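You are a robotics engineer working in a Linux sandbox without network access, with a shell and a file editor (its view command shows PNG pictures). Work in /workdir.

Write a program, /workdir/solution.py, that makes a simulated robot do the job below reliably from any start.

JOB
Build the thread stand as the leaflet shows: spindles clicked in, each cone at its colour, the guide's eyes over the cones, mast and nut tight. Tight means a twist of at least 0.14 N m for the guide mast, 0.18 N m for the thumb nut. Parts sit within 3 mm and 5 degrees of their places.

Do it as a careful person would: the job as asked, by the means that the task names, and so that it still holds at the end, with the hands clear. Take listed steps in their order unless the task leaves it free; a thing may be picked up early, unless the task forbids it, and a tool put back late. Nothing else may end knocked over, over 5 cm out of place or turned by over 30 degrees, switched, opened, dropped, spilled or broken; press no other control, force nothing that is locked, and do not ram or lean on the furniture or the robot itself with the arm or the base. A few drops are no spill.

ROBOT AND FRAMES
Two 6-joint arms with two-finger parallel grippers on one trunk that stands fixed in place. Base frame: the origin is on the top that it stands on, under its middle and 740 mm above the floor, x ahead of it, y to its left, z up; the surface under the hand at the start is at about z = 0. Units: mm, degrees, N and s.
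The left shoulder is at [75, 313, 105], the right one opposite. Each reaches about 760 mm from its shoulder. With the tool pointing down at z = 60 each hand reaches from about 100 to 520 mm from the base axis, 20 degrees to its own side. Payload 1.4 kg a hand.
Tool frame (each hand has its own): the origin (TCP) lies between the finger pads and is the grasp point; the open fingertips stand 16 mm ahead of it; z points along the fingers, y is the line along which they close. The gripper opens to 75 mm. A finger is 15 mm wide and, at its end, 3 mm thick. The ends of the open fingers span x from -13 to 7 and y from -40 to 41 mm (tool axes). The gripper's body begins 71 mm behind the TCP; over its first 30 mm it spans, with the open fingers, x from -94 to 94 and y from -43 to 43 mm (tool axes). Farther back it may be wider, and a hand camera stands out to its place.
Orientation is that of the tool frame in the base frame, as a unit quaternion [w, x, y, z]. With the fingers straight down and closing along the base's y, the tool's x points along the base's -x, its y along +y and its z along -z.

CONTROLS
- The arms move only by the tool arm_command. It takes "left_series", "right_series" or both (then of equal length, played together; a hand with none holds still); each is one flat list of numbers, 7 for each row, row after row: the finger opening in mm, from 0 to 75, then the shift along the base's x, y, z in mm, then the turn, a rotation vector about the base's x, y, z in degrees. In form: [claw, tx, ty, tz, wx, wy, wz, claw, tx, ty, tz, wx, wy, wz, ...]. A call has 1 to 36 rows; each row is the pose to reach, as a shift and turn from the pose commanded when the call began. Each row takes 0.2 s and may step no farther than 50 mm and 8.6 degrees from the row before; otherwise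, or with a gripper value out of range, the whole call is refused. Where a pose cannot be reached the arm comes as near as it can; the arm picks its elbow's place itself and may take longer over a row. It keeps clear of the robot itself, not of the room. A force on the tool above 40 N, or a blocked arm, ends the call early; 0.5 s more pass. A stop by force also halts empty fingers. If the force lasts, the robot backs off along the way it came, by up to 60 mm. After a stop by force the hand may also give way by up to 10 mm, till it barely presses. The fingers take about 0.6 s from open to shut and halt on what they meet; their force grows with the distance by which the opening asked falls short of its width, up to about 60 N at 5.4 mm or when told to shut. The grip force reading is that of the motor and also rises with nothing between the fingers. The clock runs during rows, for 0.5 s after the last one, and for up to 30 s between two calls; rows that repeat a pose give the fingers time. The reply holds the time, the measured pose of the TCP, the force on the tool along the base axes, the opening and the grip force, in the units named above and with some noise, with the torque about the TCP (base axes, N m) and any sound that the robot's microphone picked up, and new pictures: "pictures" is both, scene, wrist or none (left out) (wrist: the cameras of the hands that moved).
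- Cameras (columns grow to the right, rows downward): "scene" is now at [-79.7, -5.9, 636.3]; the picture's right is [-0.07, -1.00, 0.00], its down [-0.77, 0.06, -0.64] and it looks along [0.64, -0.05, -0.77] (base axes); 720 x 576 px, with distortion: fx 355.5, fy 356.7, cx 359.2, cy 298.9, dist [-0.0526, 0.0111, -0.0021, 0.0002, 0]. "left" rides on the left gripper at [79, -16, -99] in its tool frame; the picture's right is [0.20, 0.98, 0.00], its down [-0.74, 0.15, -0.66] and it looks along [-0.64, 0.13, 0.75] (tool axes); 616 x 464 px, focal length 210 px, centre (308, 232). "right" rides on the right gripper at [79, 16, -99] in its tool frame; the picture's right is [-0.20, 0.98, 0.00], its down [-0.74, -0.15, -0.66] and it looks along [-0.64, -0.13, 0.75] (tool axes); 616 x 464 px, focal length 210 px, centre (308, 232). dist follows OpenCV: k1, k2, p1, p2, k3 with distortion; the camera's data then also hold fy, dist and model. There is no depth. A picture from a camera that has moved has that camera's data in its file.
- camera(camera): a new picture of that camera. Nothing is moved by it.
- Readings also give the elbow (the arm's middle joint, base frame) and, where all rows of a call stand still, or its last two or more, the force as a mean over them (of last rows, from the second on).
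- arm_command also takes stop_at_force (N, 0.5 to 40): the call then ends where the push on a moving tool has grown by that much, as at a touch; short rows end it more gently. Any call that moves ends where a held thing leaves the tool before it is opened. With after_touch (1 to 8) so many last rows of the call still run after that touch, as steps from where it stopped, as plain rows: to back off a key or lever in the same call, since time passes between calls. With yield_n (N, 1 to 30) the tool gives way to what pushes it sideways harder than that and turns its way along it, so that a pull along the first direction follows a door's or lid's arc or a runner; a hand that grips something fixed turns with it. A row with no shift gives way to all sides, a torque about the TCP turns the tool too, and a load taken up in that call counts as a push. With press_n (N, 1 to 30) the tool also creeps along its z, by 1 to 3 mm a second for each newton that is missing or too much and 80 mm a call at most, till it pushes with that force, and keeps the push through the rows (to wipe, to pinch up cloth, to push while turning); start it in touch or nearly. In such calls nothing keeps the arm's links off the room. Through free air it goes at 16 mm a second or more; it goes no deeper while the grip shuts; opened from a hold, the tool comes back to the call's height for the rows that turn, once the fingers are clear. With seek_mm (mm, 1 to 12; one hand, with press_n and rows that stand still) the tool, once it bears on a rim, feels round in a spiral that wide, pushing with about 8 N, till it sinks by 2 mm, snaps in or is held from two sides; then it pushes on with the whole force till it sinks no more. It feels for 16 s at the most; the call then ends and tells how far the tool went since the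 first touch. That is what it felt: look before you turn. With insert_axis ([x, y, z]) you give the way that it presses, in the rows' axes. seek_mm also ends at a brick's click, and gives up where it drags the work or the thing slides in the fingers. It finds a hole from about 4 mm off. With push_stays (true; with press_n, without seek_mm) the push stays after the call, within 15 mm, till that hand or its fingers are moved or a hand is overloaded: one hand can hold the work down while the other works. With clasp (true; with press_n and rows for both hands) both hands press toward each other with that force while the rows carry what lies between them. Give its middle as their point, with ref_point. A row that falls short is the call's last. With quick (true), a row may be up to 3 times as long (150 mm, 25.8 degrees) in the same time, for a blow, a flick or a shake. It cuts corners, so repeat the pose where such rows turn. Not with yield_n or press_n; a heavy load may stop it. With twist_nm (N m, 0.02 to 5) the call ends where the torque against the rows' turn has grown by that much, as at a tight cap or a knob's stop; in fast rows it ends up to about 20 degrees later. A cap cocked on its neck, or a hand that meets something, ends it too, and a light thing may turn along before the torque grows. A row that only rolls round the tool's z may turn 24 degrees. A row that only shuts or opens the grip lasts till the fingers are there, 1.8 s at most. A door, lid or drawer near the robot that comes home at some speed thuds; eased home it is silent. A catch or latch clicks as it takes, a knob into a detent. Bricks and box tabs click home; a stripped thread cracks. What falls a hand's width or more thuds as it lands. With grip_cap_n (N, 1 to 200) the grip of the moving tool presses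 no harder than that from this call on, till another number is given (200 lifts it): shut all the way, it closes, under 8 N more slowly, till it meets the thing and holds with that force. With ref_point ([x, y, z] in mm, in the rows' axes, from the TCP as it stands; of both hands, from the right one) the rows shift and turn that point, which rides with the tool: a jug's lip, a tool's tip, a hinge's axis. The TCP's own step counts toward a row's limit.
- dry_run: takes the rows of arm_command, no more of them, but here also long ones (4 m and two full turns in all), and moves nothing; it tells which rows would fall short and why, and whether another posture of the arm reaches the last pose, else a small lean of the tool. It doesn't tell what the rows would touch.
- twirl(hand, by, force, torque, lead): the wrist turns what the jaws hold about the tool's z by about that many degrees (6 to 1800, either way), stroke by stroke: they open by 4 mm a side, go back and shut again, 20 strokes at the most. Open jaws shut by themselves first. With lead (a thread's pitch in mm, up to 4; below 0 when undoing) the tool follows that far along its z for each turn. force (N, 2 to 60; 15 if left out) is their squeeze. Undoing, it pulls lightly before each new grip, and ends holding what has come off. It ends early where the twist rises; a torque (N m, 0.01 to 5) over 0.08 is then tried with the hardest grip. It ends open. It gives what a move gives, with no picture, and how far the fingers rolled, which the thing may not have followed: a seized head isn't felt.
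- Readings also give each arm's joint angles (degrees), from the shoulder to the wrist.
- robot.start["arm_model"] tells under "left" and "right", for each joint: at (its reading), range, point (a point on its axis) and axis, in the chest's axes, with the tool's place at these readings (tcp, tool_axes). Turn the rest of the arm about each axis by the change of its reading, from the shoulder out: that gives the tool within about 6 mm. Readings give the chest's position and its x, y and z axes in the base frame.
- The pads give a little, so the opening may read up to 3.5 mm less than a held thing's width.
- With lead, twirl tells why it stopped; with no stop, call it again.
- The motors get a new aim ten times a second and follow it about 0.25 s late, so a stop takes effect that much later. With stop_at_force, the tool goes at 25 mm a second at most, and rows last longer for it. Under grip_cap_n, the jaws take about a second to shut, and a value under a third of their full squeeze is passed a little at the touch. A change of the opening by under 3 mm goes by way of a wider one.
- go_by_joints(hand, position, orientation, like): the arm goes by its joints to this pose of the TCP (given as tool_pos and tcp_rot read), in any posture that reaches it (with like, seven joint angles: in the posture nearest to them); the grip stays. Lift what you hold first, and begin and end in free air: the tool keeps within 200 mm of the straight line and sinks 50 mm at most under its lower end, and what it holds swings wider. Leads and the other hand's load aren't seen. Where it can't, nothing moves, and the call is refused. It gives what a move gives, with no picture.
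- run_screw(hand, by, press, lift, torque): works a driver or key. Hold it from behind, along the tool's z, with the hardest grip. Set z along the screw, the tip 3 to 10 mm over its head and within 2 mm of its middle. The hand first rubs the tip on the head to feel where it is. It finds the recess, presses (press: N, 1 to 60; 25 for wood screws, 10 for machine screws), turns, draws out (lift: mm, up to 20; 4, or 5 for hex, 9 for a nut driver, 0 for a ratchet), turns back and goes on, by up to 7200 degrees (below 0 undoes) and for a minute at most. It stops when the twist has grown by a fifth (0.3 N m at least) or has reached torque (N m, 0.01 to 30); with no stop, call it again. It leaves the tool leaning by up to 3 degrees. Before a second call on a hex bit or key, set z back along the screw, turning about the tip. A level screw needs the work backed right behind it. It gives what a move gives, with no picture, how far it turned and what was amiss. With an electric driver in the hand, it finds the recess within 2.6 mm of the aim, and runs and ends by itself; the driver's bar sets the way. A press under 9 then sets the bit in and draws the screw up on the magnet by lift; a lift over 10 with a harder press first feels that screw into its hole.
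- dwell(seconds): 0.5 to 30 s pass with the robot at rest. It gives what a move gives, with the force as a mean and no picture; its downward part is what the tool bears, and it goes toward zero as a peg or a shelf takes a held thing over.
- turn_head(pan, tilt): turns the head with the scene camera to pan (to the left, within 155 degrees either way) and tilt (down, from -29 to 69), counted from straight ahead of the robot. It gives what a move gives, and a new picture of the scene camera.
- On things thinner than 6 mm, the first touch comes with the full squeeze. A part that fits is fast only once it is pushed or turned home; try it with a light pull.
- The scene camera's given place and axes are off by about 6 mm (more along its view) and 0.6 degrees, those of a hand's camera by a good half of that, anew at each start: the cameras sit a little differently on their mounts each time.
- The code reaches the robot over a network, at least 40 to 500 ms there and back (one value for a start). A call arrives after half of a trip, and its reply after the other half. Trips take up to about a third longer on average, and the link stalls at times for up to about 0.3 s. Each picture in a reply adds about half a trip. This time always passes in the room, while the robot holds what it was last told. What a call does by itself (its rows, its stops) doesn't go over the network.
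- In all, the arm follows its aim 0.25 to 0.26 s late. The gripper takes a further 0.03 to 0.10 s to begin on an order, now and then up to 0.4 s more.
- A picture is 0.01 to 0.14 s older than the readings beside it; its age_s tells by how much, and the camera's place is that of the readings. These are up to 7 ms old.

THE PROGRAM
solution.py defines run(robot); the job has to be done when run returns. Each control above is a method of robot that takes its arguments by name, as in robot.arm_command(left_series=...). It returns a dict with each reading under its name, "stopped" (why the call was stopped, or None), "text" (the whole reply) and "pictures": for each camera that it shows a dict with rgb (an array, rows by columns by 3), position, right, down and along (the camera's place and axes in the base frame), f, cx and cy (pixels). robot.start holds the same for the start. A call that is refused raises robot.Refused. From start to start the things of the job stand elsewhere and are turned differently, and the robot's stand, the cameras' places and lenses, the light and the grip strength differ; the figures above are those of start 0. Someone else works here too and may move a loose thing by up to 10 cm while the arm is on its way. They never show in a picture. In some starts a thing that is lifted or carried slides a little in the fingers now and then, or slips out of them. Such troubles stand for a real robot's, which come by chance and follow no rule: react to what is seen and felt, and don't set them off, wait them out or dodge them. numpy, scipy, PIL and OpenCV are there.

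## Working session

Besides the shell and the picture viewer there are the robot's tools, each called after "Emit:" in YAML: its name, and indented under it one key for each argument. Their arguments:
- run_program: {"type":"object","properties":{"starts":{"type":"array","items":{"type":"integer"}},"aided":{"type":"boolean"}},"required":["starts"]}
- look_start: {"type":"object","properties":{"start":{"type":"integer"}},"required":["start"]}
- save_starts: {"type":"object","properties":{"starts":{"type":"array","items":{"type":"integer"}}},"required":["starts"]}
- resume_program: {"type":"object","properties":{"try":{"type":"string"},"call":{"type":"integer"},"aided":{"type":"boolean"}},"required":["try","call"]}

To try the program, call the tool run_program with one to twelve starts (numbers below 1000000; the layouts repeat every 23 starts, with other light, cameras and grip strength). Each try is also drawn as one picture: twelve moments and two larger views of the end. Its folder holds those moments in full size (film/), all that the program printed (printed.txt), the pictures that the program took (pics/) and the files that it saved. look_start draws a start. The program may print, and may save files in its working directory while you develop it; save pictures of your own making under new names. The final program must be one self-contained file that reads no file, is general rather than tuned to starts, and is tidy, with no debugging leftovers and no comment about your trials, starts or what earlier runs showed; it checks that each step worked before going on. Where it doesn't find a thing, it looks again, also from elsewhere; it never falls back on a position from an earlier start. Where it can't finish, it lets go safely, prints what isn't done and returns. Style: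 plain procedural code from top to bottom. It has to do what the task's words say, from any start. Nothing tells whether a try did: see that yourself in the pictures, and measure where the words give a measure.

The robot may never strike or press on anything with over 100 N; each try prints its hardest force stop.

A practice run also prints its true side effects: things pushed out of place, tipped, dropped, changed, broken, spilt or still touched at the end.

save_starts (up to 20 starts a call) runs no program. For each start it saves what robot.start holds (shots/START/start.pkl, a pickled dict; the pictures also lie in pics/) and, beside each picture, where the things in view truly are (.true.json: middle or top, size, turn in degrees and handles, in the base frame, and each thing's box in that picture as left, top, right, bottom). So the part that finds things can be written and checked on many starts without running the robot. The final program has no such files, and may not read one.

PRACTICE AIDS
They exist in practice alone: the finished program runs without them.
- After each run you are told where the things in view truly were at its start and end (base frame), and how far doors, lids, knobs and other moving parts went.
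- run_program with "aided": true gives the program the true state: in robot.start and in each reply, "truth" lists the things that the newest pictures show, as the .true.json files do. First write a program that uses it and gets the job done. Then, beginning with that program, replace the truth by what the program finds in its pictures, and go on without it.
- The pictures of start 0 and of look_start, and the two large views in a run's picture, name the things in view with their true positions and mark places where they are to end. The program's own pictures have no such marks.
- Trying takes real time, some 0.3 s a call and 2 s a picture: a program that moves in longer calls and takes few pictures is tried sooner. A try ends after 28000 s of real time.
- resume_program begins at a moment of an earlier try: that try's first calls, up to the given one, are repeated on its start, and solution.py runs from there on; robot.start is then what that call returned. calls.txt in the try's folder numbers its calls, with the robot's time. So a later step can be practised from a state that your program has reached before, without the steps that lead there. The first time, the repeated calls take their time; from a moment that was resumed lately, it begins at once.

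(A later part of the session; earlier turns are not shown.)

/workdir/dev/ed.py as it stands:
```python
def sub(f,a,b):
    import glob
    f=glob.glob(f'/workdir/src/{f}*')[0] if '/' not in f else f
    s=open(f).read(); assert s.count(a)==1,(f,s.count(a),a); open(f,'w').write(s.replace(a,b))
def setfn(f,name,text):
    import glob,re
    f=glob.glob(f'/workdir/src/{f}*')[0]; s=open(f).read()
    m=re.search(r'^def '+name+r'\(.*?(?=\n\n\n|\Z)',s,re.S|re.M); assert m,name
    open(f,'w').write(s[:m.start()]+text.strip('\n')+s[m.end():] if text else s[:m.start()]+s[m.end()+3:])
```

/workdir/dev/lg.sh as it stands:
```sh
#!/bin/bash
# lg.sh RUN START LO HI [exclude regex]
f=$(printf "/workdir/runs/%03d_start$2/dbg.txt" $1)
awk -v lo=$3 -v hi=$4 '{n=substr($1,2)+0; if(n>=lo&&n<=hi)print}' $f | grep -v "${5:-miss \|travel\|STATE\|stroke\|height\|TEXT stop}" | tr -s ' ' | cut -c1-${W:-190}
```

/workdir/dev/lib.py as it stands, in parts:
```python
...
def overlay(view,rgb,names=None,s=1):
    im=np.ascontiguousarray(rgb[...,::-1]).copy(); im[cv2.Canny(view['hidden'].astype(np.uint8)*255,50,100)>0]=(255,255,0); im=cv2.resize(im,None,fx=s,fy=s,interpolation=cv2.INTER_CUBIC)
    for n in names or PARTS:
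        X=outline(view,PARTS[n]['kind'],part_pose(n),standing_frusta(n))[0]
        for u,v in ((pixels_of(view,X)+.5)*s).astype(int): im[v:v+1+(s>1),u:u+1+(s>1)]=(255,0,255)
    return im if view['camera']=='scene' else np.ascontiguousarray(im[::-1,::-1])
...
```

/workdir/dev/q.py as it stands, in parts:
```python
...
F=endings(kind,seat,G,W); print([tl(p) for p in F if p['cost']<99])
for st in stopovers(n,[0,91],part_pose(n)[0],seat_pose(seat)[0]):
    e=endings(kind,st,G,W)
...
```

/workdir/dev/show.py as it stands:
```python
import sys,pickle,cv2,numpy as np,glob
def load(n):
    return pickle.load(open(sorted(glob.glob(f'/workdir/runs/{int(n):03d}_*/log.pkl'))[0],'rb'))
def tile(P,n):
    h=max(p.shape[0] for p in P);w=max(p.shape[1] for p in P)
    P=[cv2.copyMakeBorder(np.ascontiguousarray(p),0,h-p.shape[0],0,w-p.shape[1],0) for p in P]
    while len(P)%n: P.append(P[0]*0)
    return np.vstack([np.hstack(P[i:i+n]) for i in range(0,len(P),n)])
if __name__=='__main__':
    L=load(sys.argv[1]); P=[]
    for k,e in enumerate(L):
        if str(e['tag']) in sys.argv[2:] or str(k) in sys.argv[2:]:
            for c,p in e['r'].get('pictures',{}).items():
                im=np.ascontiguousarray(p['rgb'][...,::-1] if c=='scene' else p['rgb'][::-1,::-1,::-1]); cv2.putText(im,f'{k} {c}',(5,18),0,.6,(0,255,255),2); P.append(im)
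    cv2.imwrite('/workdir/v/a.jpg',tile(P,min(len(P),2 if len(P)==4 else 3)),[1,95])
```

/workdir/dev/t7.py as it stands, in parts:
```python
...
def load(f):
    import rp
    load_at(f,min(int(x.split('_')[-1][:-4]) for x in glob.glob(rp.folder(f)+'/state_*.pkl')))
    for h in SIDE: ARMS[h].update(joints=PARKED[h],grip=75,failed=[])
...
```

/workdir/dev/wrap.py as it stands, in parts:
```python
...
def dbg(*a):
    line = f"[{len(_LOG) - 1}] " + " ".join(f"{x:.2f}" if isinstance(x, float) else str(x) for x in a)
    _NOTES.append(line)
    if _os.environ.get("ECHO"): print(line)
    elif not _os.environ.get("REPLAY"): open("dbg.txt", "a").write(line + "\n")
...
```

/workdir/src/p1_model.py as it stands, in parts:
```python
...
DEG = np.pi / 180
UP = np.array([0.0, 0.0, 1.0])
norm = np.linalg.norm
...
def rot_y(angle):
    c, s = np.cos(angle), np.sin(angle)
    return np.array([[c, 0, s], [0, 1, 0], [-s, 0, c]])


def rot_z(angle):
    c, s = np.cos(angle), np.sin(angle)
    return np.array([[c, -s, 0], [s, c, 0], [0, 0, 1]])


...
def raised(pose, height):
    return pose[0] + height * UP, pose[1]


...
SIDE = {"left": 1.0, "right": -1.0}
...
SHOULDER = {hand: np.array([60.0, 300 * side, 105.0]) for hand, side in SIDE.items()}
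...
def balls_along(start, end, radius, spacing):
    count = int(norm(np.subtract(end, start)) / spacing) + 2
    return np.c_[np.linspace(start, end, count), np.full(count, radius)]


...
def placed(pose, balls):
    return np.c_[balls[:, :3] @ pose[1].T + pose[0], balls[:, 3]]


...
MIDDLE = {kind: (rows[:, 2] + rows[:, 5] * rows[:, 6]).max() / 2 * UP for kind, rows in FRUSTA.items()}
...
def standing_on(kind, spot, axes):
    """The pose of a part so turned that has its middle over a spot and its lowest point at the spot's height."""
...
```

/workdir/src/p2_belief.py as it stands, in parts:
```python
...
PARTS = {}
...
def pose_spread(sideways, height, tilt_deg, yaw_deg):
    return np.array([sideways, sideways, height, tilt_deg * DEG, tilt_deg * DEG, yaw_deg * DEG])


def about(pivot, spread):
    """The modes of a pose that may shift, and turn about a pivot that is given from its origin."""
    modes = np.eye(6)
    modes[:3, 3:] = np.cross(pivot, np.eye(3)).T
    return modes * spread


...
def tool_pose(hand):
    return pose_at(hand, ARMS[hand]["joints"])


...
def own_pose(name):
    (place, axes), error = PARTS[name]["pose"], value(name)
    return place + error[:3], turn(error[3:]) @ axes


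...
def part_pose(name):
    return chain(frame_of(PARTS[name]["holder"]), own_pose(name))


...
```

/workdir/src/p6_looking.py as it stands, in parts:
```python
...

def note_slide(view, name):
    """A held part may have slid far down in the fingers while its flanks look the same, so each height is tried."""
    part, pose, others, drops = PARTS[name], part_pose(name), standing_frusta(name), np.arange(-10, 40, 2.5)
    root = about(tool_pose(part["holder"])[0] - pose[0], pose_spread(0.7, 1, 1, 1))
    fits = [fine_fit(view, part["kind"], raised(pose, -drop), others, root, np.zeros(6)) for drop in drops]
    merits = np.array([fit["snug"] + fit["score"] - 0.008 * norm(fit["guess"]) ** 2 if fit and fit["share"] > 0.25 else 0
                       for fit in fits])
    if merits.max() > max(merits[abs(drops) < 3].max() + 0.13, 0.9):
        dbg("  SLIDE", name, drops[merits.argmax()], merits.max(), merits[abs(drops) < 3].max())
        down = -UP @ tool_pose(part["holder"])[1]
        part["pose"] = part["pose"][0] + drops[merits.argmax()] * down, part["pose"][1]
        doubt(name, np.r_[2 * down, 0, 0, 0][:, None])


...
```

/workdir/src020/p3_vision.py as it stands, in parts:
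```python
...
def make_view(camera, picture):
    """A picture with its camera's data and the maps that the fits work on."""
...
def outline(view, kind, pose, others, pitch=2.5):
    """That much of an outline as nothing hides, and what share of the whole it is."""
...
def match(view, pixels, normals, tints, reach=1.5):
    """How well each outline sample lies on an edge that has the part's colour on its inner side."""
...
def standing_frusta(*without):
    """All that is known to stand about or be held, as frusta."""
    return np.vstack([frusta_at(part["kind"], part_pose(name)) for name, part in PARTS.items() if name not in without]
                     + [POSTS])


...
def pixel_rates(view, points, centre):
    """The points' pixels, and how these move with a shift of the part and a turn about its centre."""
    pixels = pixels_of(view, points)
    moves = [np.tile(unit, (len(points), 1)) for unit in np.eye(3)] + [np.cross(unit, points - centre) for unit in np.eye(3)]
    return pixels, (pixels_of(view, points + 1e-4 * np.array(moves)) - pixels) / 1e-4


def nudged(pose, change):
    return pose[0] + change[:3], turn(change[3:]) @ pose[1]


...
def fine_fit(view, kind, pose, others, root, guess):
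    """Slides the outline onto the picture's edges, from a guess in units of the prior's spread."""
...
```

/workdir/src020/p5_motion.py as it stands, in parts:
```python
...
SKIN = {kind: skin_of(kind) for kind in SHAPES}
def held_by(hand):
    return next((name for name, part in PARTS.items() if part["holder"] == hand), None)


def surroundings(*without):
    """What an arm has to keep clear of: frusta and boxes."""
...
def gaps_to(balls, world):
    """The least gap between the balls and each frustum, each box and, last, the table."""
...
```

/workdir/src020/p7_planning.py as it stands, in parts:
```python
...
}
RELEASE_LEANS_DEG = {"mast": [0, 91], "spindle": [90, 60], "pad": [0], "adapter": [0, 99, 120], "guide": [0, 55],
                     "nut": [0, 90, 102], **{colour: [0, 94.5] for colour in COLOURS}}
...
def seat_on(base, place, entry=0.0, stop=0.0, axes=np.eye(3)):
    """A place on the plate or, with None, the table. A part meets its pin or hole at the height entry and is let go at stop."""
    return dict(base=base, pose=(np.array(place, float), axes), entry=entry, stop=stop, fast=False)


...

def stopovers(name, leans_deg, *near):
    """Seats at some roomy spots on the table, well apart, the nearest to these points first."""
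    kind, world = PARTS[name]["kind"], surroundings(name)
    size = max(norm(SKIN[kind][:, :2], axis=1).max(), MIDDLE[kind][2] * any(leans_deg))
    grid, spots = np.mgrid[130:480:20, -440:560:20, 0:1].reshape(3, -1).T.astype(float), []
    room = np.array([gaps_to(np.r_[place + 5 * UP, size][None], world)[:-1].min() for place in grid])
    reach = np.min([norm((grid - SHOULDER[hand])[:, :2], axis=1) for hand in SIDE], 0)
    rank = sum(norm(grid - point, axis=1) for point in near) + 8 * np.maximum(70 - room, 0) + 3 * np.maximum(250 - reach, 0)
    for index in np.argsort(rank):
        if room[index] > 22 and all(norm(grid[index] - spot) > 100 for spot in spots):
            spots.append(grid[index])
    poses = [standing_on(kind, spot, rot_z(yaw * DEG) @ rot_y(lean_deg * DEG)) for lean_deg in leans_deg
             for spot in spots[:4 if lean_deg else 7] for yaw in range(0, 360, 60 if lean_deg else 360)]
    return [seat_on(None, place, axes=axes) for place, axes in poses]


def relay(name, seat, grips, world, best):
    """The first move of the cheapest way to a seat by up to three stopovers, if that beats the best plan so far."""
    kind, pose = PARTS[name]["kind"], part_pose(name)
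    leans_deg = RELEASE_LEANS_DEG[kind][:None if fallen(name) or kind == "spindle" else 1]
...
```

```bash
cd /workdir/dev; export OMP_NUM_THREADS=1 OPENBLAS_NUM_THREADS=1; python3 - <<'E'
from ed import *
setfn('p7','stopovers','''
def stopovers(name, leans_deg, *near):
    """Seats on the table for a part so leaning: for each way it may point, some roomy spots well apart, best near these points."""
    kind, world, found = PARTS[name]["kind"], surroundings(name), []
    balls = balls_along(0 * UP, 2 * MIDDLE[kind], norm(SKIN[kind][:, :2], axis=1).max(), 40)
    grid = np.mgrid[130:480:20, -440:560:20, 0:1].reshape(3, -1).T.astype(float)
    reach = np.min([norm((grid - SHOULDER[hand])[:, :2], axis=1) for hand in SIDE], 0)
    detour = sum(norm(grid - point, axis=1) for point in near) + 3 * np.maximum(250 - reach, 0)
    for lean_deg in leans_deg:
        for yaw in range(0, 360, 60 if lean_deg % 180 else 360):
            (place, axes), spots = standing_on(kind, 0 * UP, rot_z(yaw * DEG) @ rot_y(lean_deg * DEG)), []
            room = np.array([gaps_to(placed((place + spot, axes), balls), world)[:-1].min() for spot in grid])
            rank = detour + 8 * np.maximum(70 - room, 0)
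            for index in np.argsort(rank):
                if room[index] > 22 and len(spots) < (4 if lean_deg else 7) and all(norm(grid[index] - spot) > 100 for spot in spots):
                    spots.append(grid[index])
                    found.append((rank[index], seat_on(None, place + grid[index], axes=axes)))
    return [seat for _, seat in sorted(found, key=lambda entry: entry[0])]
''')
sub('p7','"guide": [0, 55],','"guide": [0, 70, 180],')
E
(python3 f6.py 92_0286 92_0656 93_0763 104_1484 > o1.txt 2>&1 &  python3 f6.py 113_0076 95_0519 93_0364 > o2.txt 2>&1; wait); cat o1.txt o2.txt
export W=150; ./lg.sh 20 108 240 275; ./lg.sh 20 101 338 362;  ./lg.sh 20 101 770 790; ./lg.sh 20 104 368 390
```

```text
92_0286 | 20s | spindle 1/l c16 t115 h84 tool27 ->([244.0, 406.0], 90) | spindle 1/l c8 t70 h84 tool20 ->seat
92_0656 | 15s | adapter 1/l c12 t110 h9 tool11 ->([302.0, 355.0], 99) | adapter 1/l c6 t65 h9 tool34 ->seat
93_0763 | 21s | guide/l c23 t-130 h10 tool46 ->([346.0, 307.0], 70) | guide/l c1 t30 h10 tool30 ->seat
104_1484 | 47s | guide/r c32 t160 h10 tool29 ->([230.0, -320.0], 180) | guide/r c26 t-135 h10 tool45 ->([226.0, -327.0], 70) | guide/r c1 t30 h10 tool30 ->seat
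113_0076 | 13s | mast/r c14 t-110 h110 tool19 ->([102.0, -523.0], 91) | mast/r c2 t70 h155 tool21 ->seat
95_0519 | 10s | spindle 1/r c10 t-60 h84 tool30 ->seat
93_0364 | 43s | NONE
[245] gap 10.50 [-0.81 1.2 -1.42]
[247] look right spindle 0:Y(0.83/0.74/0.7/1.1)
[247] held 10.50 0 [ 0.26 -0.74 0.82 0.03 0.22 -0.52]
[250] look right spindle 0:Y(0.79/0.58/0.7/0.4) plate:Y(0.95/0.74/0.5/0.9)
[250] held 10.50 0 [-0.12 0.12 -0.65 -0.03 0.09 0.05]
[252] SLIDE spindle 0 20.00 1.59 1.40
[252] look right spindle 0:Y(0.93/0.67/0.6/0.4) plate:Y(0.98/0.69/0.4/0.5)
[252] held 10.50 0 [17.57 -0.21 8.14 0.11 0.01 0.02]
[252] aim [0. 0.] [0. 0.]
[257] lowered [-0.81 -0.93 -9.51] [-0.9 0. -1.1]
[258] look right spindle 0:Y(0.81/0.61/0.8/0.3) plate:Y(0.98/0.72/0.4/0.5)
[258] held 10.50 0 [-0.27 -0.04 0.24 -0.05 -0.22 -0.04]
[258] seen at [ -1.47 -1.14 -10.11] 0.08
[260] press 6 [-0.8 -1.8 4.7] [ -2.03 -1.09 -10.93]
[262] look right spindle 0:Y(0.92/0.65/0.6/0.4) plate:Y(0.98/0.70/0.4/0.6)
[262] held 10.50 0 [ 0.03 -0. -0.08 -0.04 0.06 -0.02]
[263] press 9 [-1.9 -2.1 8.3] [ 3.29 0.49 -2.1 ]
[265] look right spindle 0:Y(0.95/0.68/0.6/0.7) plate:Y(0.95/0.65/0.5/0.3)
[265] held 10.50 0 [ 0.11 0.01 -0.06 -0.09 0.18 -0.02]
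[266] press 13 [-1.7 -1. 10.5] [ 3.04 1.43 -5.18]
[268] look right spindle 0:Y(0.92/0.69/0.6/1.2 SLID) plate:Y(0.94/0.62/0.5/0.4)
[268] held 10.50 0 [ 4.37 0.39 -9.2 0.02 5.49 0.23]
[269] press 18 [-1.5 0. 12.3] [ 3.27 3.04 -6.16]
[271] look right spindle 0:Y(0.95/0.70/0.6/1.9 SLID) plate:Y(0.92/0.61/0.5/0.7)
[271] held 10.50 0 [ 2.19 0.09 -16.52 0.31 8.8 0.23]
[271] TROUBLE the spindle does not click in
[273] TEXT heard: thud
[275] glance []
[341] gap 10.40 [-0.21 -0.14 -1.54]
[343] look left spindle 2:Y(0.78/0.58/0.7/0.5)
[343] held 10.40 0 [ 0.18 0.07 0.2 -0.02 0.33 0.06]
[346] SLIDE spindle 2 17.50 1.41 1.17
[346] look left spindle 2:Y(0.82/0.56/0.9/1.7)
[351] look left spindle 2:Y(0.70/0.65/1.0/0.8)
[351] PLAN spindle 2 left 4.72 65.00 [240.41 453.25 6. ] [-56. -56. -11.]
[354] look left spindle 2:Y(0.64/0.62/1.0/0.3)
[356] look left spindle 2:Y(0.68/0.65/1.0/1.2 SLID)
[771] look left adapter 2:Y(0.74/0.35/1.0/0.7) pad 0:Y rack:Y
[773] look left adapter 2:Y(0.77/0.52/1.0/0.7)
[777] gap 31.50 [0.51 0.26 0.56]
[779] SLIDE adapter 2 7.50 1.69 1.55
[779] look left adapter 2:Y(0.97/0.72/0.6/1.9)
[779] held 31.50 0 [-3.97 0.12 2.36 0.03 0.93 -0.1 ]
[782] look left adapter 2:Y(0.95/0.69/0.5/0.5) plate:Y(0.97/0.61/0.3/0.7) pad 1:Y(0.99/0.83/0.4/0.7) spindle 2:Y(0.88/0.65/0.7/0.6)
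[782] held 31.50 0 [ 0.07 0.05 -0.12 -0.04 0.48 0.07]
[784] look left adapter 2:Y(0.97/0.75/0.5/0.4) plate:Y(0.97/0.59/0.4/0.7) pad 1:Y(0.99/0.81/0.5/1.1) spindle 2:Y(0.88/0.68/0.7/0.8)
[784] held 31.50 0 [-0.01 0.04 0.07 -0.03 0.2 0.05]
[784] aim [0. 0.] [-0.27 0. ]
[788] lowered [ 1.64 -1.07 -3.63] [1. 0.3 0.4]
[789] lowered [ 1.47 -0.82 -11.05] [ 0.9 -0.9 -0.4]
[790] look left adapter 2:Y(0.99/0.71/0.4/0.5) plate:Y(0.97/0.66/0.4/0.4) pad 1:Y(0.99/0.84/0.6/1.1) spindle 2:Y(0.90/0.68/0.6/0.7)
[790] held 31.50 0 [ 0.06 0.03 -0.04 -0.04 0.01 0.05]
[790] seen at [ 2.35 -1.2 -11.04] 0.49
[371] gap 10.80 [ 0.57 -0.6 -0.04]
[371] draw 0.11 [ 0.15 -0.87 -0.01]
[373] look left spindle 0:Y(0.67/0.58/0.7/0.8)
[373] held 10.60 0 [ 1.82 0.22 0.12 -0.07 0.36 0.04]
[373] rack 0.74/0.59/1.0/1.5
[373] drawn 19.47 [ 0.01 -0.01 -0. 0.01 -0. -0.02] 0
[375] TROUBLE practice drop
[379] SLIDE spindle 0 27.50 1.60 1.23
[379] look left spindle 0:Y(0.90/0.70/0.7/0.8) plate:Y(0.95/0.81/0.7/0.9)
[379] held 10.30 0 [20.53 0.04 16.53 0.11 0.19 -0.04]
[381] look left spindle 0:Y(0.83/0.67/0.9/0.8) plate:Y(0.98/0.89/0.7/1.2)
[381] held 10.30 0 [ 0.29 -0.08 -0.41 0.04 0.37 -0.03]
[381] aim [0. 0.] [0. 0.]
[385] lowered [-1.1 -0.59 -8.39] [-0.3 0.3 -1.2]
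[386] look left spindle 0:Y(0.82/0.66/0.8/0.3) plate:Y(0.95/0.83/0.7/0.5)
[386] held 10.30 0 [-0.03 0. -0.13 0.01 0.05 0.02]
[386] seen at [ 1.78 -2.97 -8.39] 0.25
[388] TEXT heard: snap
[388] press 6 [-3.2 3.2 9.1] [-0.82 0.18 -5.42]
```

```bash
cd /workdir/dev; export OMP_NUM_THREADS=1 OPENBLAS_NUM_THREADS=1; cat hs2.py; ls hs_*; grep -h SLIDE ../runs/01[89]*/dbg.txt; grep -h -A3 "press" ../runs/018*/dbg.txt | grep "press" | awk '{print $3}' | sort | uniq -c; cat crop.py | head -20
```

```text
exec(open('lib.py').read())
import collections
R=collections.defaultdict(lambda:collections.defaultdict(list)); t0=time.time(); rng=np.random.default_rng(0)
for f in sys.argv[1:]:
    for e in pickle.load(open(f'hs_18_{f}.pkl','rb')):
        v=None
        for d in (0,0,0,6,16,26):
            for k,x in pickle.loads(e['state']).items(): globals()[k].clear(); (globals()[k].extend if isinstance(x,list) else globals()[k].update)(x)
            h=e['camera']; n=held_by(h); k=PARTS[n]['kind']
            if k in('pad','guide','nut','adapter') and d>10: break
            v=v or make_view(h,dict(e['pic'],rgb=cv2.imread(e['file'])[...,::-1]))
            true=own_pose(n); p,a=PARTS[n]['pose']; M=about(8*UP-p,np.r_[.7,.3,.7,.4*DEG,1.2*DEG,.4*DEG]); PARTS[n]['pose']=nudged((p+d*UP@tool_pose(h)[1],a),M@rng.normal(size=6)); doubt(n,M); NOTES.clear()
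            note_slide(v,n); s=measure(v,n,loose=looseness(n)) or measure(v,n,0.55,3.5*looseness(n))
            kk='cone' if k in COLOURS else k; R[kk][d].append(norm(own_pose(n)[0]-true[0]))
            if os.environ.get('V') and (norm(own_pose(n)[0]-true[0])>3.5 or (NOTES and not d)): print(f,e['i'],n,d,s,v['fits'].get(n),miss_of(true,own_pose(n))/np.r_[1,1,1,DEG,DEG,DEG],*[np.array(x[2:]) for x in NOTES])
for k in R: print(k,*[f"{d}: {np.sum(np.array(x)>3.5)}/{len(x)} med {np.median(x):.1f};" for d,x in R[k].items()])
print(time.time()-t0)
hs_18_47.pkl
hs_18_53.pkl
hs_18_73.pkl
hs_18_79.pkl
hs_18_83.pkl
hs_18_85.pkl
     46 6
      3 9
"""crop.py mode scale x0 y0 x1 y1 cols RUN:START:i,j,k ... (fractions of the upright picture)"""
import sys,cv2,numpy as np
import rp
from show import tile
mode=sys.argv[1]; s=float(sys.argv[2]); x0,y0,x1,y1=map(float,sys.argv[3:7]); P=[]
def add(t,im):
    h,w=im.shape[:2]; im=np.ascontiguousarray(im[int(h*y0):int(h*y1),int(w*x0):int(w*x1)]); cv2.putText(im,t,(5,18),0,.6,(0,255,255),2); P.append(im)
for a in sys.argv[8:]:
    f,want=a.rsplit(':',1); want=list(map(int,want.split(',')))
    if mode=='raw':
        L,F=rp.pics(rp.folder(f))
        for w in want:
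            (i,c),p=max(((k,p) for k,p in F.items() if k[0]<=w),key=lambda x:x[0]); im=cv2.resize(cv2.imread(p),None,fx=s,fy=s,interpolation=cv2.INTER_CUBIC); add(f'{f}:{i}',im if c=='scene' else im[::-1,::-1])
    else: rp.replay(f,max(want),lambda G,i,v: add(f'{f}:{i}',rp.overlay(G,v,s=s)) if i in want else None)
cv2.imwrite('/workdir/v/a.jpg',tile(P,int(sys.argv[7])),[1,92])
```

```bash
cd /workdir/dev; export OMP_NUM_THREADS=1 OPENBLAS_NUM_THREADS=1; cat > hs3.py <<'E'
exec(open('lib.py').read())
import collections,inspect as _i
src=open('/workdir/src/p6_looking.py').read(); src=src[src.index('def note_slide'):src.index('    if merits.max() >')]+'    return drops,merits\n'; exec(src)
R=collections.defaultdict(list); rng=np.random.default_rng(0)
for f in sys.argv[1:]:
    for e in pickle.load(open(f'hs_18_{f}.pkl','rb')):
        v=None
        for d in (0,8,16,26):
            for k,x in pickle.loads(e['state']).items(): globals()[k].clear(); (globals()[k].extend if isinstance(x,list) else globals()[k].update)(x)
            h=e['camera']; n=held_by(h); k=PARTS[n]['kind']
            if k not in('spindle','mast'): break
            v=v or make_view(h,dict(e['pic'],rgb=cv2.imread(e['file'])[...,::-1]))
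            true=own_pose(n); p,a=PARTS[n]['pose']; M=about(8*UP-p,np.r_[.7,.3,.7,.4*DEG,1.2*DEG,.4*DEG]); PARTS[n]['pose']=nudged((p+d*UP@tool_pose(h)[1],a),M@rng.normal(size=6))
            D,m=note_slide(v,n); R[k,d].append(m[abs(D)>3].max()-m[abs(D)<3].max())
for k,x in sorted(R.items()): print(k,len(x),np.percentile(x,[0,5,10,25,50,75,95,100]))
E
python3 hs3.py 47 53 73 79 83 85; python3 crop.py raw 2 0.2 0.1 0.8 0.9 3 20:108:250,252,258
```

```text
('mast', 0) 12 [-0.26 -0.23 -0.21 -0.19 -0.18 -0.14 -0.11 -0.08]
('mast', 8) 12 [0.11 0.12 0.14 0.19 0.24 0.32 0.35 0.36]
('mast', 16) 12 [0.32 0.33 0.34 0.37 0.42 0.47 0.52 0.53]
('mast', 26) 12 [0.44 0.45 0.46 0.47 0.54 0.62 0.71 0.76]
('spindle', 0) 47 [-0.5  -0.3  -0.28 -0.21 -0.16 -0.05  0.16  1.18]
('spindle', 8) 47 [0.07 0.09 0.11 0.15 0.23 0.27 0.36 0.62]
('spindle', 16) 47 [0.04 0.09 0.16 0.22 0.31 0.41 0.59 1.03]
('spindle', 26) 47 [0.02 0.09 0.14 0.22 0.37 0.49 0.7  1.19]
```

View /workdir/v/a.jpg

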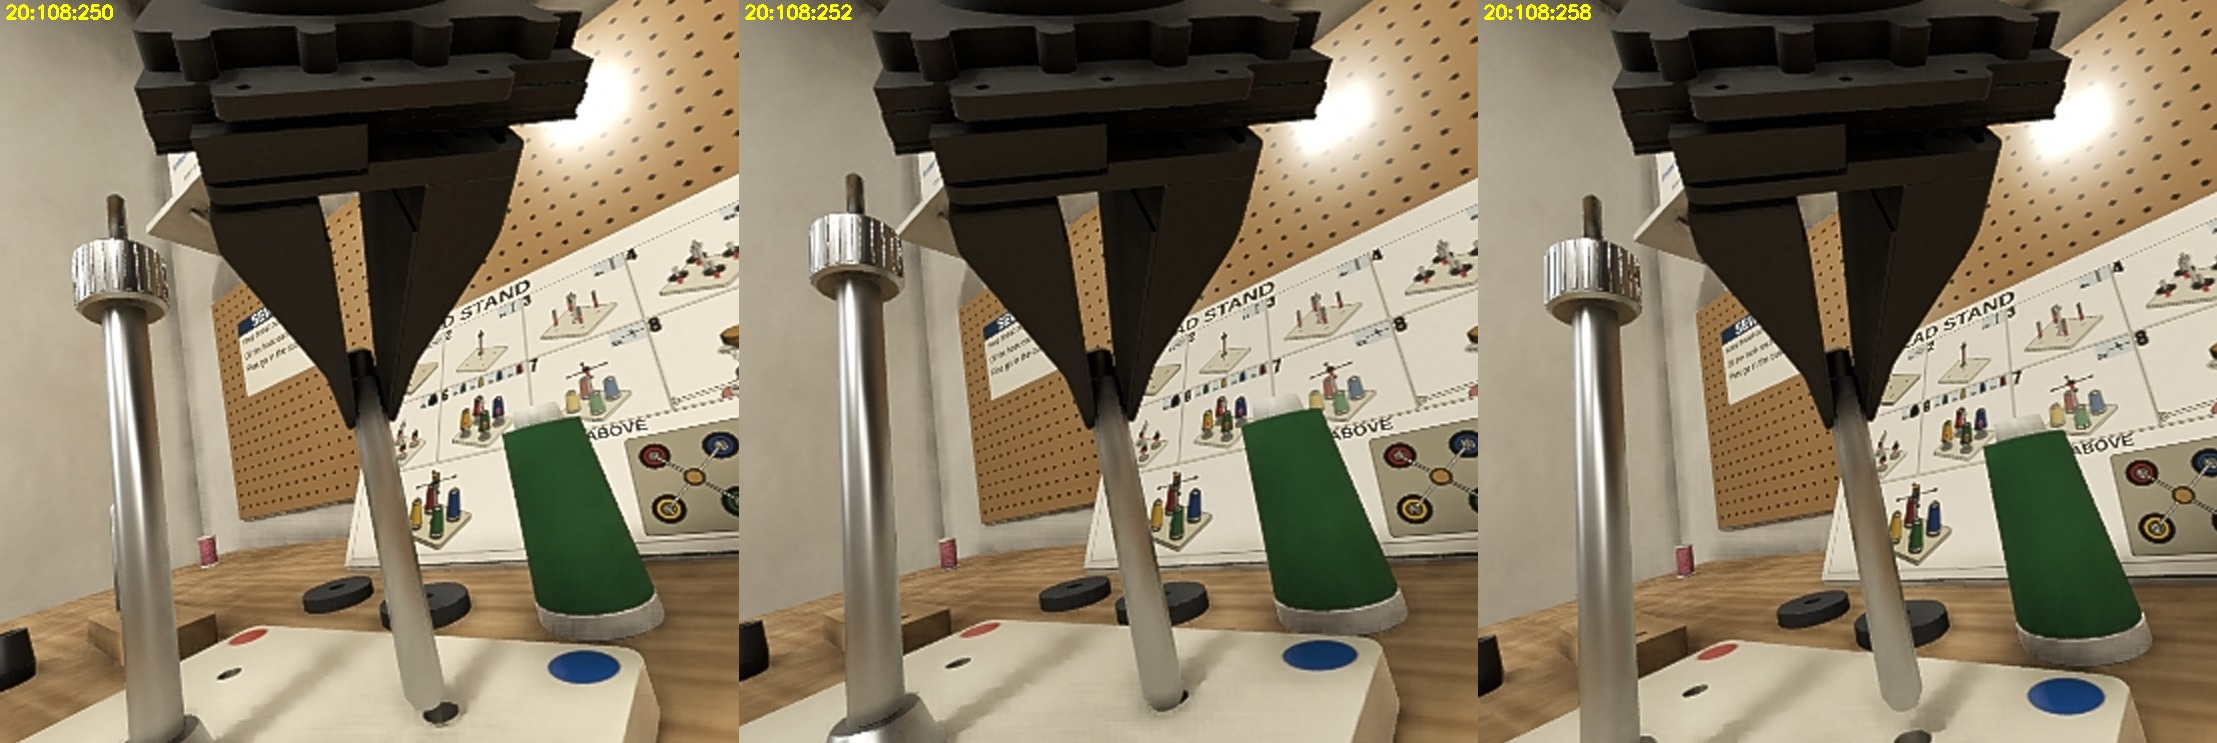

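```bash
cd /workdir/dev; export OMP_NUM_THREADS=1 OPENBLAS_NUM_THREADS=1; python3 - <<'E'
import glob,re,numpy as np
for f in sorted(glob.glob('/workdir/runs/01[6789]*/dbg.txt')+glob.glob('/workdir/runs/020*/dbg.txt')):
    L=open(f).read().splitlines()
    for a,b in zip(L,L[1:]):
        if ' held ' in b and ('spindle' in a.split(':')[0] or 'mast' in a.split(':')[0]):
            x=np.array(re.search(r'\[([^\[\]]*)\]$',b).group(1).split(),float)
            if np.linalg.norm(x[:3])>3.5: print(f[14:26],a.split('plate')[0][:60],x)
E
sed -i 's/R\[k,d\].append(m\[abs(D)>3\].max()-m\[abs(D)<3\].max())/R[k,d].append(m[abs(D)>3].max()-m[abs(D)<3].max()); (d==0 and R[k,d][-1]>0) and print(f,e["i"],D[m.argmax()],m.max(),m[abs(D)<3].max())/; s/for d in (0,8,16,26)/for d in (0,0,0)/' hs3.py; python3 hs3.py 47 53 73 79 83 85
```

```text
017_start47/ [74]   look right mast:Y(0.82/0.63/0.8/5.3 SLID)  [ 9.69 -1.19 -7.13  0.31  4.5  -0.36]
017_start47/ [829]   look left spindle 3:Y(0.73/0.58/0.7/2.7 SLID)  [-5.03  0.39  0.64  0.39  8.78 -0.94]
017_start54/ [599]   look left spindle 3:Y(0.67/0.51/0.7/2.4) [-4.97 -0.83  3.76  0.38  0.83 -0.51]
017_start54/ [604]   look left spindle 3:Y(0.78/0.64/0.7/2.5 SLID)  [ 4.75  0.51 -4.01 -0.45 -1.73  0.59]
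017_start54/ [613]   look left spindle 3:Y(0.57/0.55/0.7/2.8 SLID)  [ 7.3   0.47 -2.5  -0.   -1.15  0.05]
017_start54/ [635]   look left spindle 3:Y(0.50/0.45/0.7/3.3 SLID) [-6.4   0.72 -2.79  0.81  4.36 -1.6 ]
017_start58/ [69]   look right mast:Y(0.92/0.70/0.8/2.3 SLID)  [-0.45 -0.58  4.64  0.2  -1.09 -0.15]
017_start58/ [76]   look right mast:Y(0.88/0.68/0.8/2.9 SLID)  [ 6.45 -0.12 -5.35  0.02  3.04 -0.02]
017_start59/ [70]   look left mast:Y(0.83/0.63/0.8/3.7 SLID)  [ 7.45  0.53 -6.6  -0.15  3.68  0.19]
017_start59/ [630]   look left spindle 1:Y(0.73/0.55/0.8/2.2 SLID)  [-0.23 -0.06  3.62  0.68  9.82 -0.64]
017_start59/ [664]   look left spindle 2:Y(0.85/0.68/0.7/2.3 SLID) [ 1.39  0.14 -5.15 -1.01 -7.24  0.17]
017_start59/ [667]   look left spindle 2:Y(0.79/0.58/0.7/2.5)  [-0.51 -0.15  3.75  0.87  1.64  2.56]
017_start65/ [414]   look left spindle 3:Y(0.73/0.63/0.7/2.4 SLID)  [ 6.36 -0.13  0.09  0.09  5.91 -0.04]
018_start47/ [81]   look right mast:Y(0.86/0.62/0.8/0.9 SLID)  [ 8.47 -0.65 -5.69  0.16  3.82 -0.18]
018_start73/ [59]   look left mast:Y(0.94/0.74/0.7/1.0) [-3.58 -0.72  3.55  1.66 -1.57  1.04]
018_start74/ [57]   look right mast:Y(0.92/0.77/0.7/1.0) [-4.18 -0.92  3.51  0.2  -1.86 -0.25]
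018_start83/ [197]   look left spindle 3:Y(0.93/0.68/0.6/1.2 SLID)  [ 1.91  0.01  4.18 -0.01  0.09  0.01]
018_start85/ [197]   look left spindle 3:Y(0.93/0.75/0.6/1.1 SLID)  [ 2.84  0.06  2.58  0.03 -0.23  0.04]
020_start104 [379]   look left spindle 0:Y(0.90/0.70/0.7/0.8)  [20.53  0.04 16.53  0.11  0.19 -0.04]
020_start108 [252]   look right spindle 0:Y(0.93/0.67/0.6/0.4)  [ 1.757e+01 -2.100e-01  8.140e+00  1.100e-01  1.000e-02  2.000e-02]
020_start108 [268]   look right spindle 0:Y(0.92/0.69/0.6/1.2 SLID)  [ 4.37  0.39 -9.2   0.02  5.49  0.23]
020_start108 [271]   look right spindle 0:Y(0.95/0.70/0.6/1.9 SLID)  [  2.19   0.09 -16.52   0.31   8.8    0.23]
020_start112 [63]   look left mast:Y(0.89/0.70/0.7/0.8) [-3.65  0.74  3.94 -0.34 -1.87  0.05]
020_start112 [218]   look left spindle 3:Y(0.92/0.66/0.6/1.1 SLID)  [ 1.75  0.12  3.25 -0.08  0.22  0.03]
020_start114 [197]   look left spindle 0:Y(0.81/0.63/0.6/1.2 SLID)  [ 3.46 -0.13  2.45  0.08  0.34 -0.08]
020_start95/ [82]   look left mast:Y(0.89/0.73/0.6/0.7) [-1.26  0.42  3.77 -0.16 -1.4   0.07]
020_start95/ [269]   look left spindle 2:Y(0.88/0.70/0.6/1.7 SLID)  [ 2.81  0.04  3.97 -0.04  0.66  0.05]
020_start95/ [271]   look left spindle 2:Y(0.89/0.64/0.7/1.5 SLID)  [-2.49 -0.13 -4.13  0.17 -0.41  0.01]
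020_start97/ [589]   look left mast:Y(0.74/0.59/0.5/1.4) [ 0.74 -1.22 -3.4  -0.66  0.83 -0.55]
020_start97/ [592]   look left mast:Y(0.80/0.74/0.5/1.0)  [ 0.58 -0.09 -4.   -0.21  1.21 -0.06]
020_start97/ [608]   look left mast:Y(0.83/0.76/0.5/0.5 SLID)  [-0.03  0.53 -3.99  0.02  1.44  0.18]
53 178 5.0 1.1705190794077607 1.167111679447504
53 209 7.5 1.5588561336842912 1.4668112388969528
53 267 5.0 1.2221236468883272 0.9400862896774002
53 267 -5.0 1.2154042363846975 0.9825100484273281
73 254 5.0 1.5888146295713705 1.5881768863648098
73 278 5.0 1.542251152995821 1.4672445634532383
83 187 5.0 1.5027258590777106 1.484274966316803
85 186 5.0 1.5305864410164274 1.5077986885822177
85 221 30.0 1.5153817029478198 1.2733393145914522
85 221 32.5 1.518056765403399 1.3060831977909835
85 221 30.0 1.5236717132822324 1.2921747169736386
85 346 22.5 1.5970651217719647 1.285072416051673
85 346 25.0 1.5942628099829341 1.2860990084371295
85 346 30.0 1.5859624074375238 1.2725576794047238
('mast', 0) 36 [-0.31 -0.27 -0.25 -0.22 -0.18 -0.15 -0.1  -0.08]
('spindle', 0) 141 [-0.5  -0.32 -0.27 -0.2  -0.12 -0.07  0.21  0.31]
```

```bash
cd /workdir/dev; export OMP_NUM_THREADS=1 OPENBLAS_NUM_THREADS=1; python3 crop.py raw 2 0.3 0.3 0.8 0.9 3 18:85:221,346 20:104:379; W=130 ./lg.sh 18 85 219 222;  W=130 ./lg.sh 18 85 345 346; python3 - <<'E'
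import glob,re,numpy as np
for f in sorted(glob.glob('/workdir/runs/01[6789]*/dbg.txt')+glob.glob('/workdir/runs/020*/dbg.txt')):
    L=open(f).read().splitlines()
    for a,b in zip(L,L[1:]):
        if ' held ' in b and not ('spindle' in a.split(':')[0] or 'mast' in a.split(':')[0]):
            x=np.array(re.search(r'\[([^\[\]]*)\]$',b).group(1).split(),float)
            if np.linalg.norm(x[:3])>7: print(f[14:26],a.split('plate')[0][:60],x)
        if 'TROUBLE' in b and ('slipped' in b or 'shifted' in b): print(f[14:26],b)
E
```

```text
[221] look right spindle 1:Y(0.68/0.60/0.7/1.3) plate:Y(0.86/0.66/0.6/1.0)
[221] held 10.20 0 [ 0.37 -0.28 -0.18 0.14 0.26 -0.13]
[346] look right spindle 1:Y(0.70/0.57/0.6/1.0 SLID) plate:Y(0.84/0.66/0.7/1.0)
[346] held 10.60 0 [-2.44 0.01 -2.27 -0.06 -0.08 0.01]Traceback (most recent call last):
  File "<stdin>", line 6, in <module>
AttributeError: 'NoneType' object has no attribute 'group'
```

View /workdir/v/a.jpg

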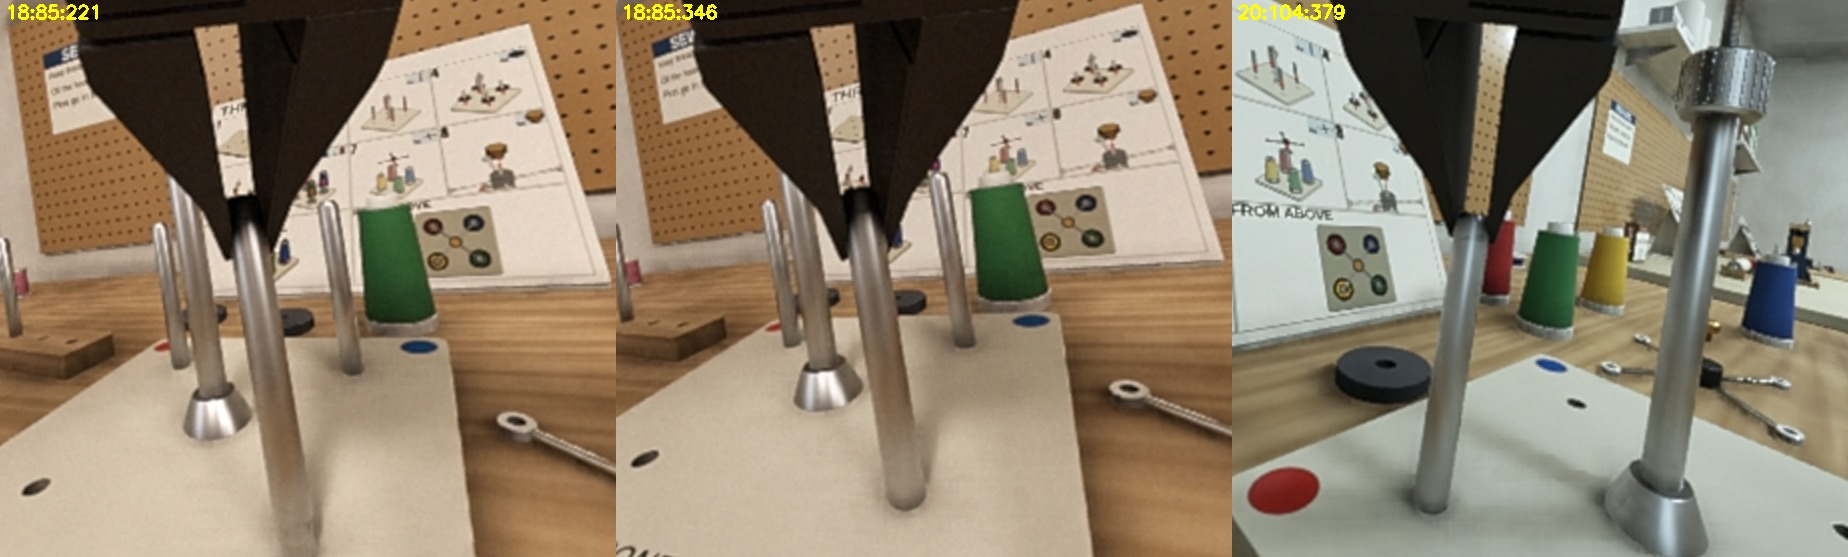

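```bash
cd /workdir/dev; export OMP_NUM_THREADS=1 OPENBLAS_NUM_THREADS=1; python3 crop.py raw 2 0.38 0.35 0.62 1.0 6 18:85:186,218,221,223,346 20:108:247; W=110 ./lg.sh 18 85 207 400 "miss \|travel\|STATE\|aim\|look\|held" | head -24;  W=110 ./lg.sh 18 85 300 420 "miss \|travel\|STATE\|aim\|look\|held\|lowered" | head -20; grep -c "slipped\|shifted" ../runs/01[678]*/printed.txt | tr '\n' ' ' | sed 's/..\/runs\///g;s/\/printed.txt//g'
```

```text
[216] gap 10.60 [0.32 0.15 1.22]
[216] draw 0.04 [ 0.45 -0.11 0.11]
[218] drawn 24.82 [-0.03 -0.04 0. 0.01 -0.01 -0.02] 0
[231] TEXT heard: snap
[231] lowered [5.36 3.69 4.82] [-3. -1.4 5.8]
[241] lowered [3.09 2.1 5.03] [-10. -6.8 13.1]
[251] lowered [2.99 2.48 4.95] [-12.7 -9.6 17.7]
[261] lowered [3.31 2.34 5.17] [-11.7 -7.1 16.8]
[271] lowered [3.92 2.45 5.51] [-12.4 -7.7 18.7]
[281] lowered [3.57 2.94 4.98] [-12.7 -7.8 17.9]
[291] lowered [3.93 3.44 4.82] [-11.4 -8.6 17.3]
[301] lowered [3.76 3.18 4.56] [-12.6 -8.5 19. ]
[311] lowered [4.04 3.09 4.53] [-9.3 -6.7 17.6]
[321] lowered [4.17 3.55 4.23] [-12.1 -7.9 17.7]
[331] lowered [4.09 3.72 3.73] [-8.5 -6.2 15. ]
[341] lowered [4.74 3.36 3.48] [-8.3 -6.2 16.1]
[342] TROUBLE the spindle does not go on
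[356] lowered [5.1 2.81 5.78] [-14.5 -9.8 20. ]
[366] lowered [5.63 2.88 5.35] [-11.3 -7.9 17.3]
[376] lowered [5.04 3.49 4.84] [-11.9 -7.7 17.4]
[386] lowered [5. 3.38 4.53] [-10.7 -5.2 17.7]
[396] lowered [5.23 3.3 4.34] [-8.9 -5.6 16.9]
[342] TROUBLE the spindle does not go on
016_start0:0 017_start47:0 017_start48:0 017_start49:0 017_start52:0 017_start53:0 017_start54:1 017_start55:0 017_start58:0 017_start59:0 017_start63:1 017_start65:0 017_start68:0 018_start47:0 018_start48:0 018_start53:0 018_start54:0 018_start59:0 018_start63:0 018_start73:0 018_start74:0 018_start79:0 018_start83:0 018_start84:0 018_start85:0 
```

View /workdir/v/a.jpg

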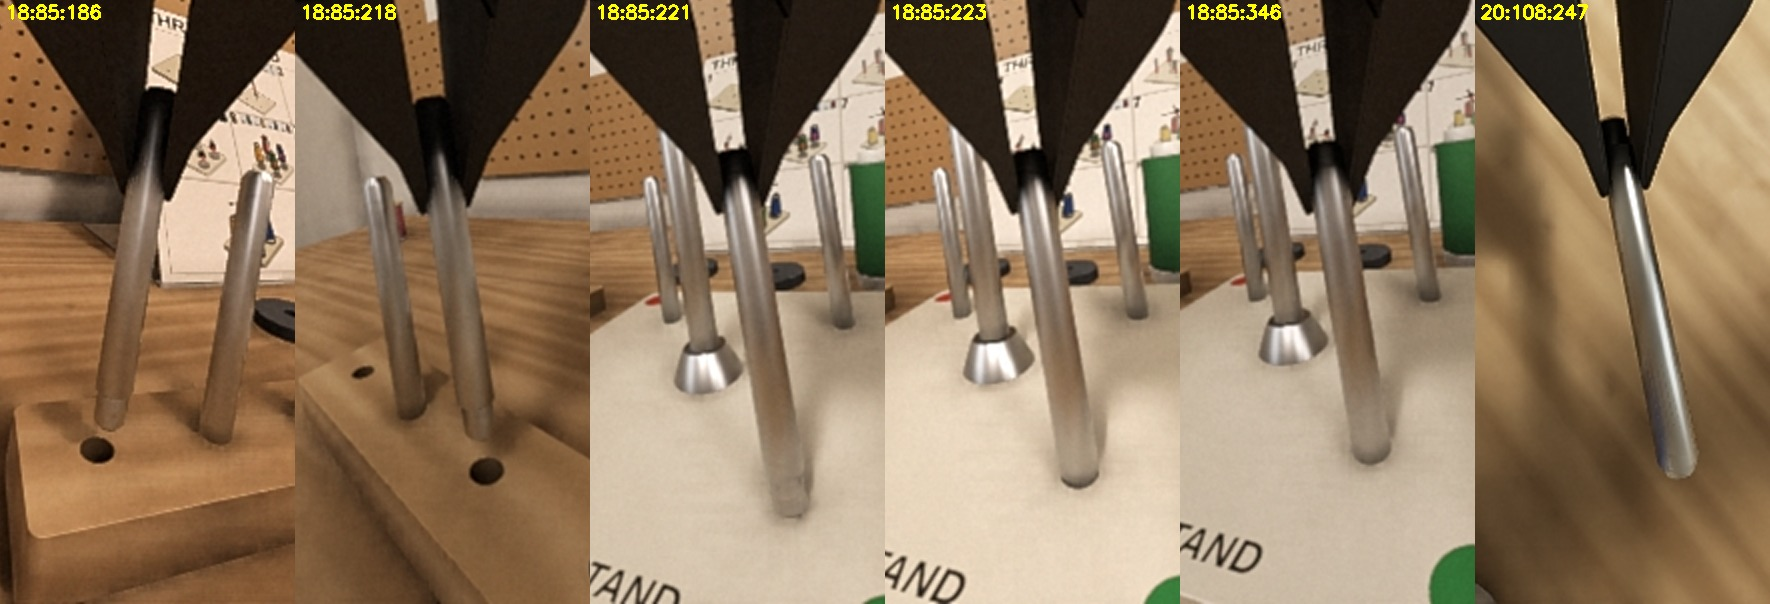

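```bash
cd /workdir/dev; export OMP_NUM_THREADS=1 OPENBLAS_NUM_THREADS=1; cat > hs4.py <<'E'
exec(open('lib.py').read())
import collections
def profile(view,name):
    part, pose, others, drops = PARTS[name], part_pose(name), standing_frusta(name), np.arange(-10, 40, 2.5)
    root = about(tool_pose(part["holder"])[0] - pose[0], pose_spread(0.7, 1, 1, 1)); out=[]
    for drop in drops:
        fit=fine_fit(view, part["kind"], raised(pose, -drop), others, root, np.zeros(6))
        if not fit or fit['share']<.25: out.append((0,0,0,0)); continue
        points,normals,tints,_=outline(view,part['kind'],fit['pose'],others,1.5)
        pixels,rates=pixel_rates(view,points,pose[0]); w=((rates[2]*normals).sum(1)/norm(rates[2],axis=1))**2
        m=np.max([match(view,pixels+k*normals,normals,tints) for k in (-1,0,1)],0)
        out.append((fit["snug"] + fit["score"] - 0.008 * norm(fit["guess"]) ** 2,(w*m).sum()/(w.sum()+1),w.sum(),(pose[0]-fit['pose'][0])[2]))
    return drops,np.array(out)
if __name__=='__main__':
  P=[]
  for e in pickle.load(open(f'hs_18_85.pkl','rb')):
    if e['i'] in (186,218,221,223,346):
        for k,x in pickle.loads(e['state']).items(): globals()[k].clear(); (globals()[k].extend if isinstance(x,list) else globals()[k].update)(x)
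        h=e['camera']; n=held_by(h); rgb=cv2.imread(e['file'])[...,::-1]; v=make_view(h,dict(e['pic'],rgb=rgb)); v['raw']=rgb
        D,m=profile(v,n); print(e['i']); print(D); print(m.T[:3])
        p,a=PARTS[n]['pose']
        for d in (0,17,30) if e['i']>200 else (0,):
            PARTS[n]['pose']=(p-d*UP@tool_pose(h)[1],a); P.append(overlay(v,rgb,[n],2)[380:900,520:760])
  cv2.imwrite('../v/a.jpg',tile(P,8))
E
python3 hs4.py
```

```text
186
[-10.   -7.5  -5.   -2.5   0.    2.5   5.    7.5  10.   12.5  15.   17.5  20.   22.5  25.   27.5  30.   32.5  35.   37.5]
[[ 1.32  1.32  1.34  1.47  1.58  1.38  1.29  1.31  1.29  1.24  1.19  1.2   1.27  1.27  1.3   1.25  1.29  1.29  1.24  1.2 ]
 [ 0.21  0.21  0.24  0.45  0.55  0.3   0.24  0.45  0.48  0.28  0.09  0.2   0.34  0.05  0.08  0.07  0.17  0.12  0.16  0.12]
 [23.13 22.77 23.66 23.29 23.76 22.62 23.48 22.04 22.97 18.22 14.62 16.52 15.13  7.08  6.01  5.98  8.08  6.93 10.23 11.84]]
218
[-10.   -7.5  -5.   -2.5   0.    2.5   5.    7.5  10.   12.5  15.   17.5  20.   22.5  25.   27.5  30.   32.5  35.   37.5]
[[ 1.32  1.31  1.35  1.39  1.5   1.4   1.22  1.15  1.16  1.2   1.23  1.24  1.21  1.26  1.13  1.21  1.2   1.18  1.18  1.17]
 [ 0.18  0.17  0.18  0.22  0.46  0.4   0.22  0.2   0.28  0.45  0.45  0.21  0.36  0.51  0.18  0.1   0.12  0.14  0.05  0.08]
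 [23.45 23.66 24.29 23.17 23.01 23.21 23.04 23.36 23.05 22.86 24.82 15.11 15.01 15.91 14.83  6.94  6.96  7.86  5.95 10.6 ]]
221
[-10.   -7.5  -5.   -2.5   0.    2.5   5.    7.5  10.   12.5  15.   17.5  20.   22.5  25.   27.5  30.   32.5  35.   37.5]
[[ 1.21  1.26  1.25  1.29  1.29  1.28  1.3   1.32  1.28  1.33  1.3   1.35  1.42  1.45  1.47  1.45  1.54  1.52  1.5   1.45]
 [ 0.17  0.15  0.11  0.16  0.14  0.22  0.24  0.16  0.1   0.11  0.19  0.28  0.16  0.14  0.24  0.18  0.27  0.2   0.03  0.09]
 [23.94 22.36 23.37 23.19 22.62 22.47 22.35 22.92 22.2  22.91 22.8  22.15 15.04 13.94 14.84 14.74  5.99  6.88  6.94 10.99]]
346
[-10.   -7.5  -5.   -2.5   0.    2.5   5.    7.5  10.   12.5  15.   17.5  20.   22.5  25.   27.5  30.   32.5  35.   37.5]
[[ 1.25  1.27  1.25  1.26  1.28  1.24  1.24  1.24  1.24  1.33  1.37  1.46  1.53  1.59  1.59  1.56  1.56  1.55  1.53  1.53]
 [ 0.22  0.17  0.1   0.12  0.11  0.06  0.19  0.22  0.12  0.1   0.15  0.36  0.56  0.35  0.1   0.38  0.27  0.23  0.12  0.04]
 [24.7  23.1  22.9  23.09 22.81 23.31 22.58 22.44 19.16 15.05 14.68 14.59 15.49  5.    6.    5.99  5.98  6.92  5.96  6.85]]
```

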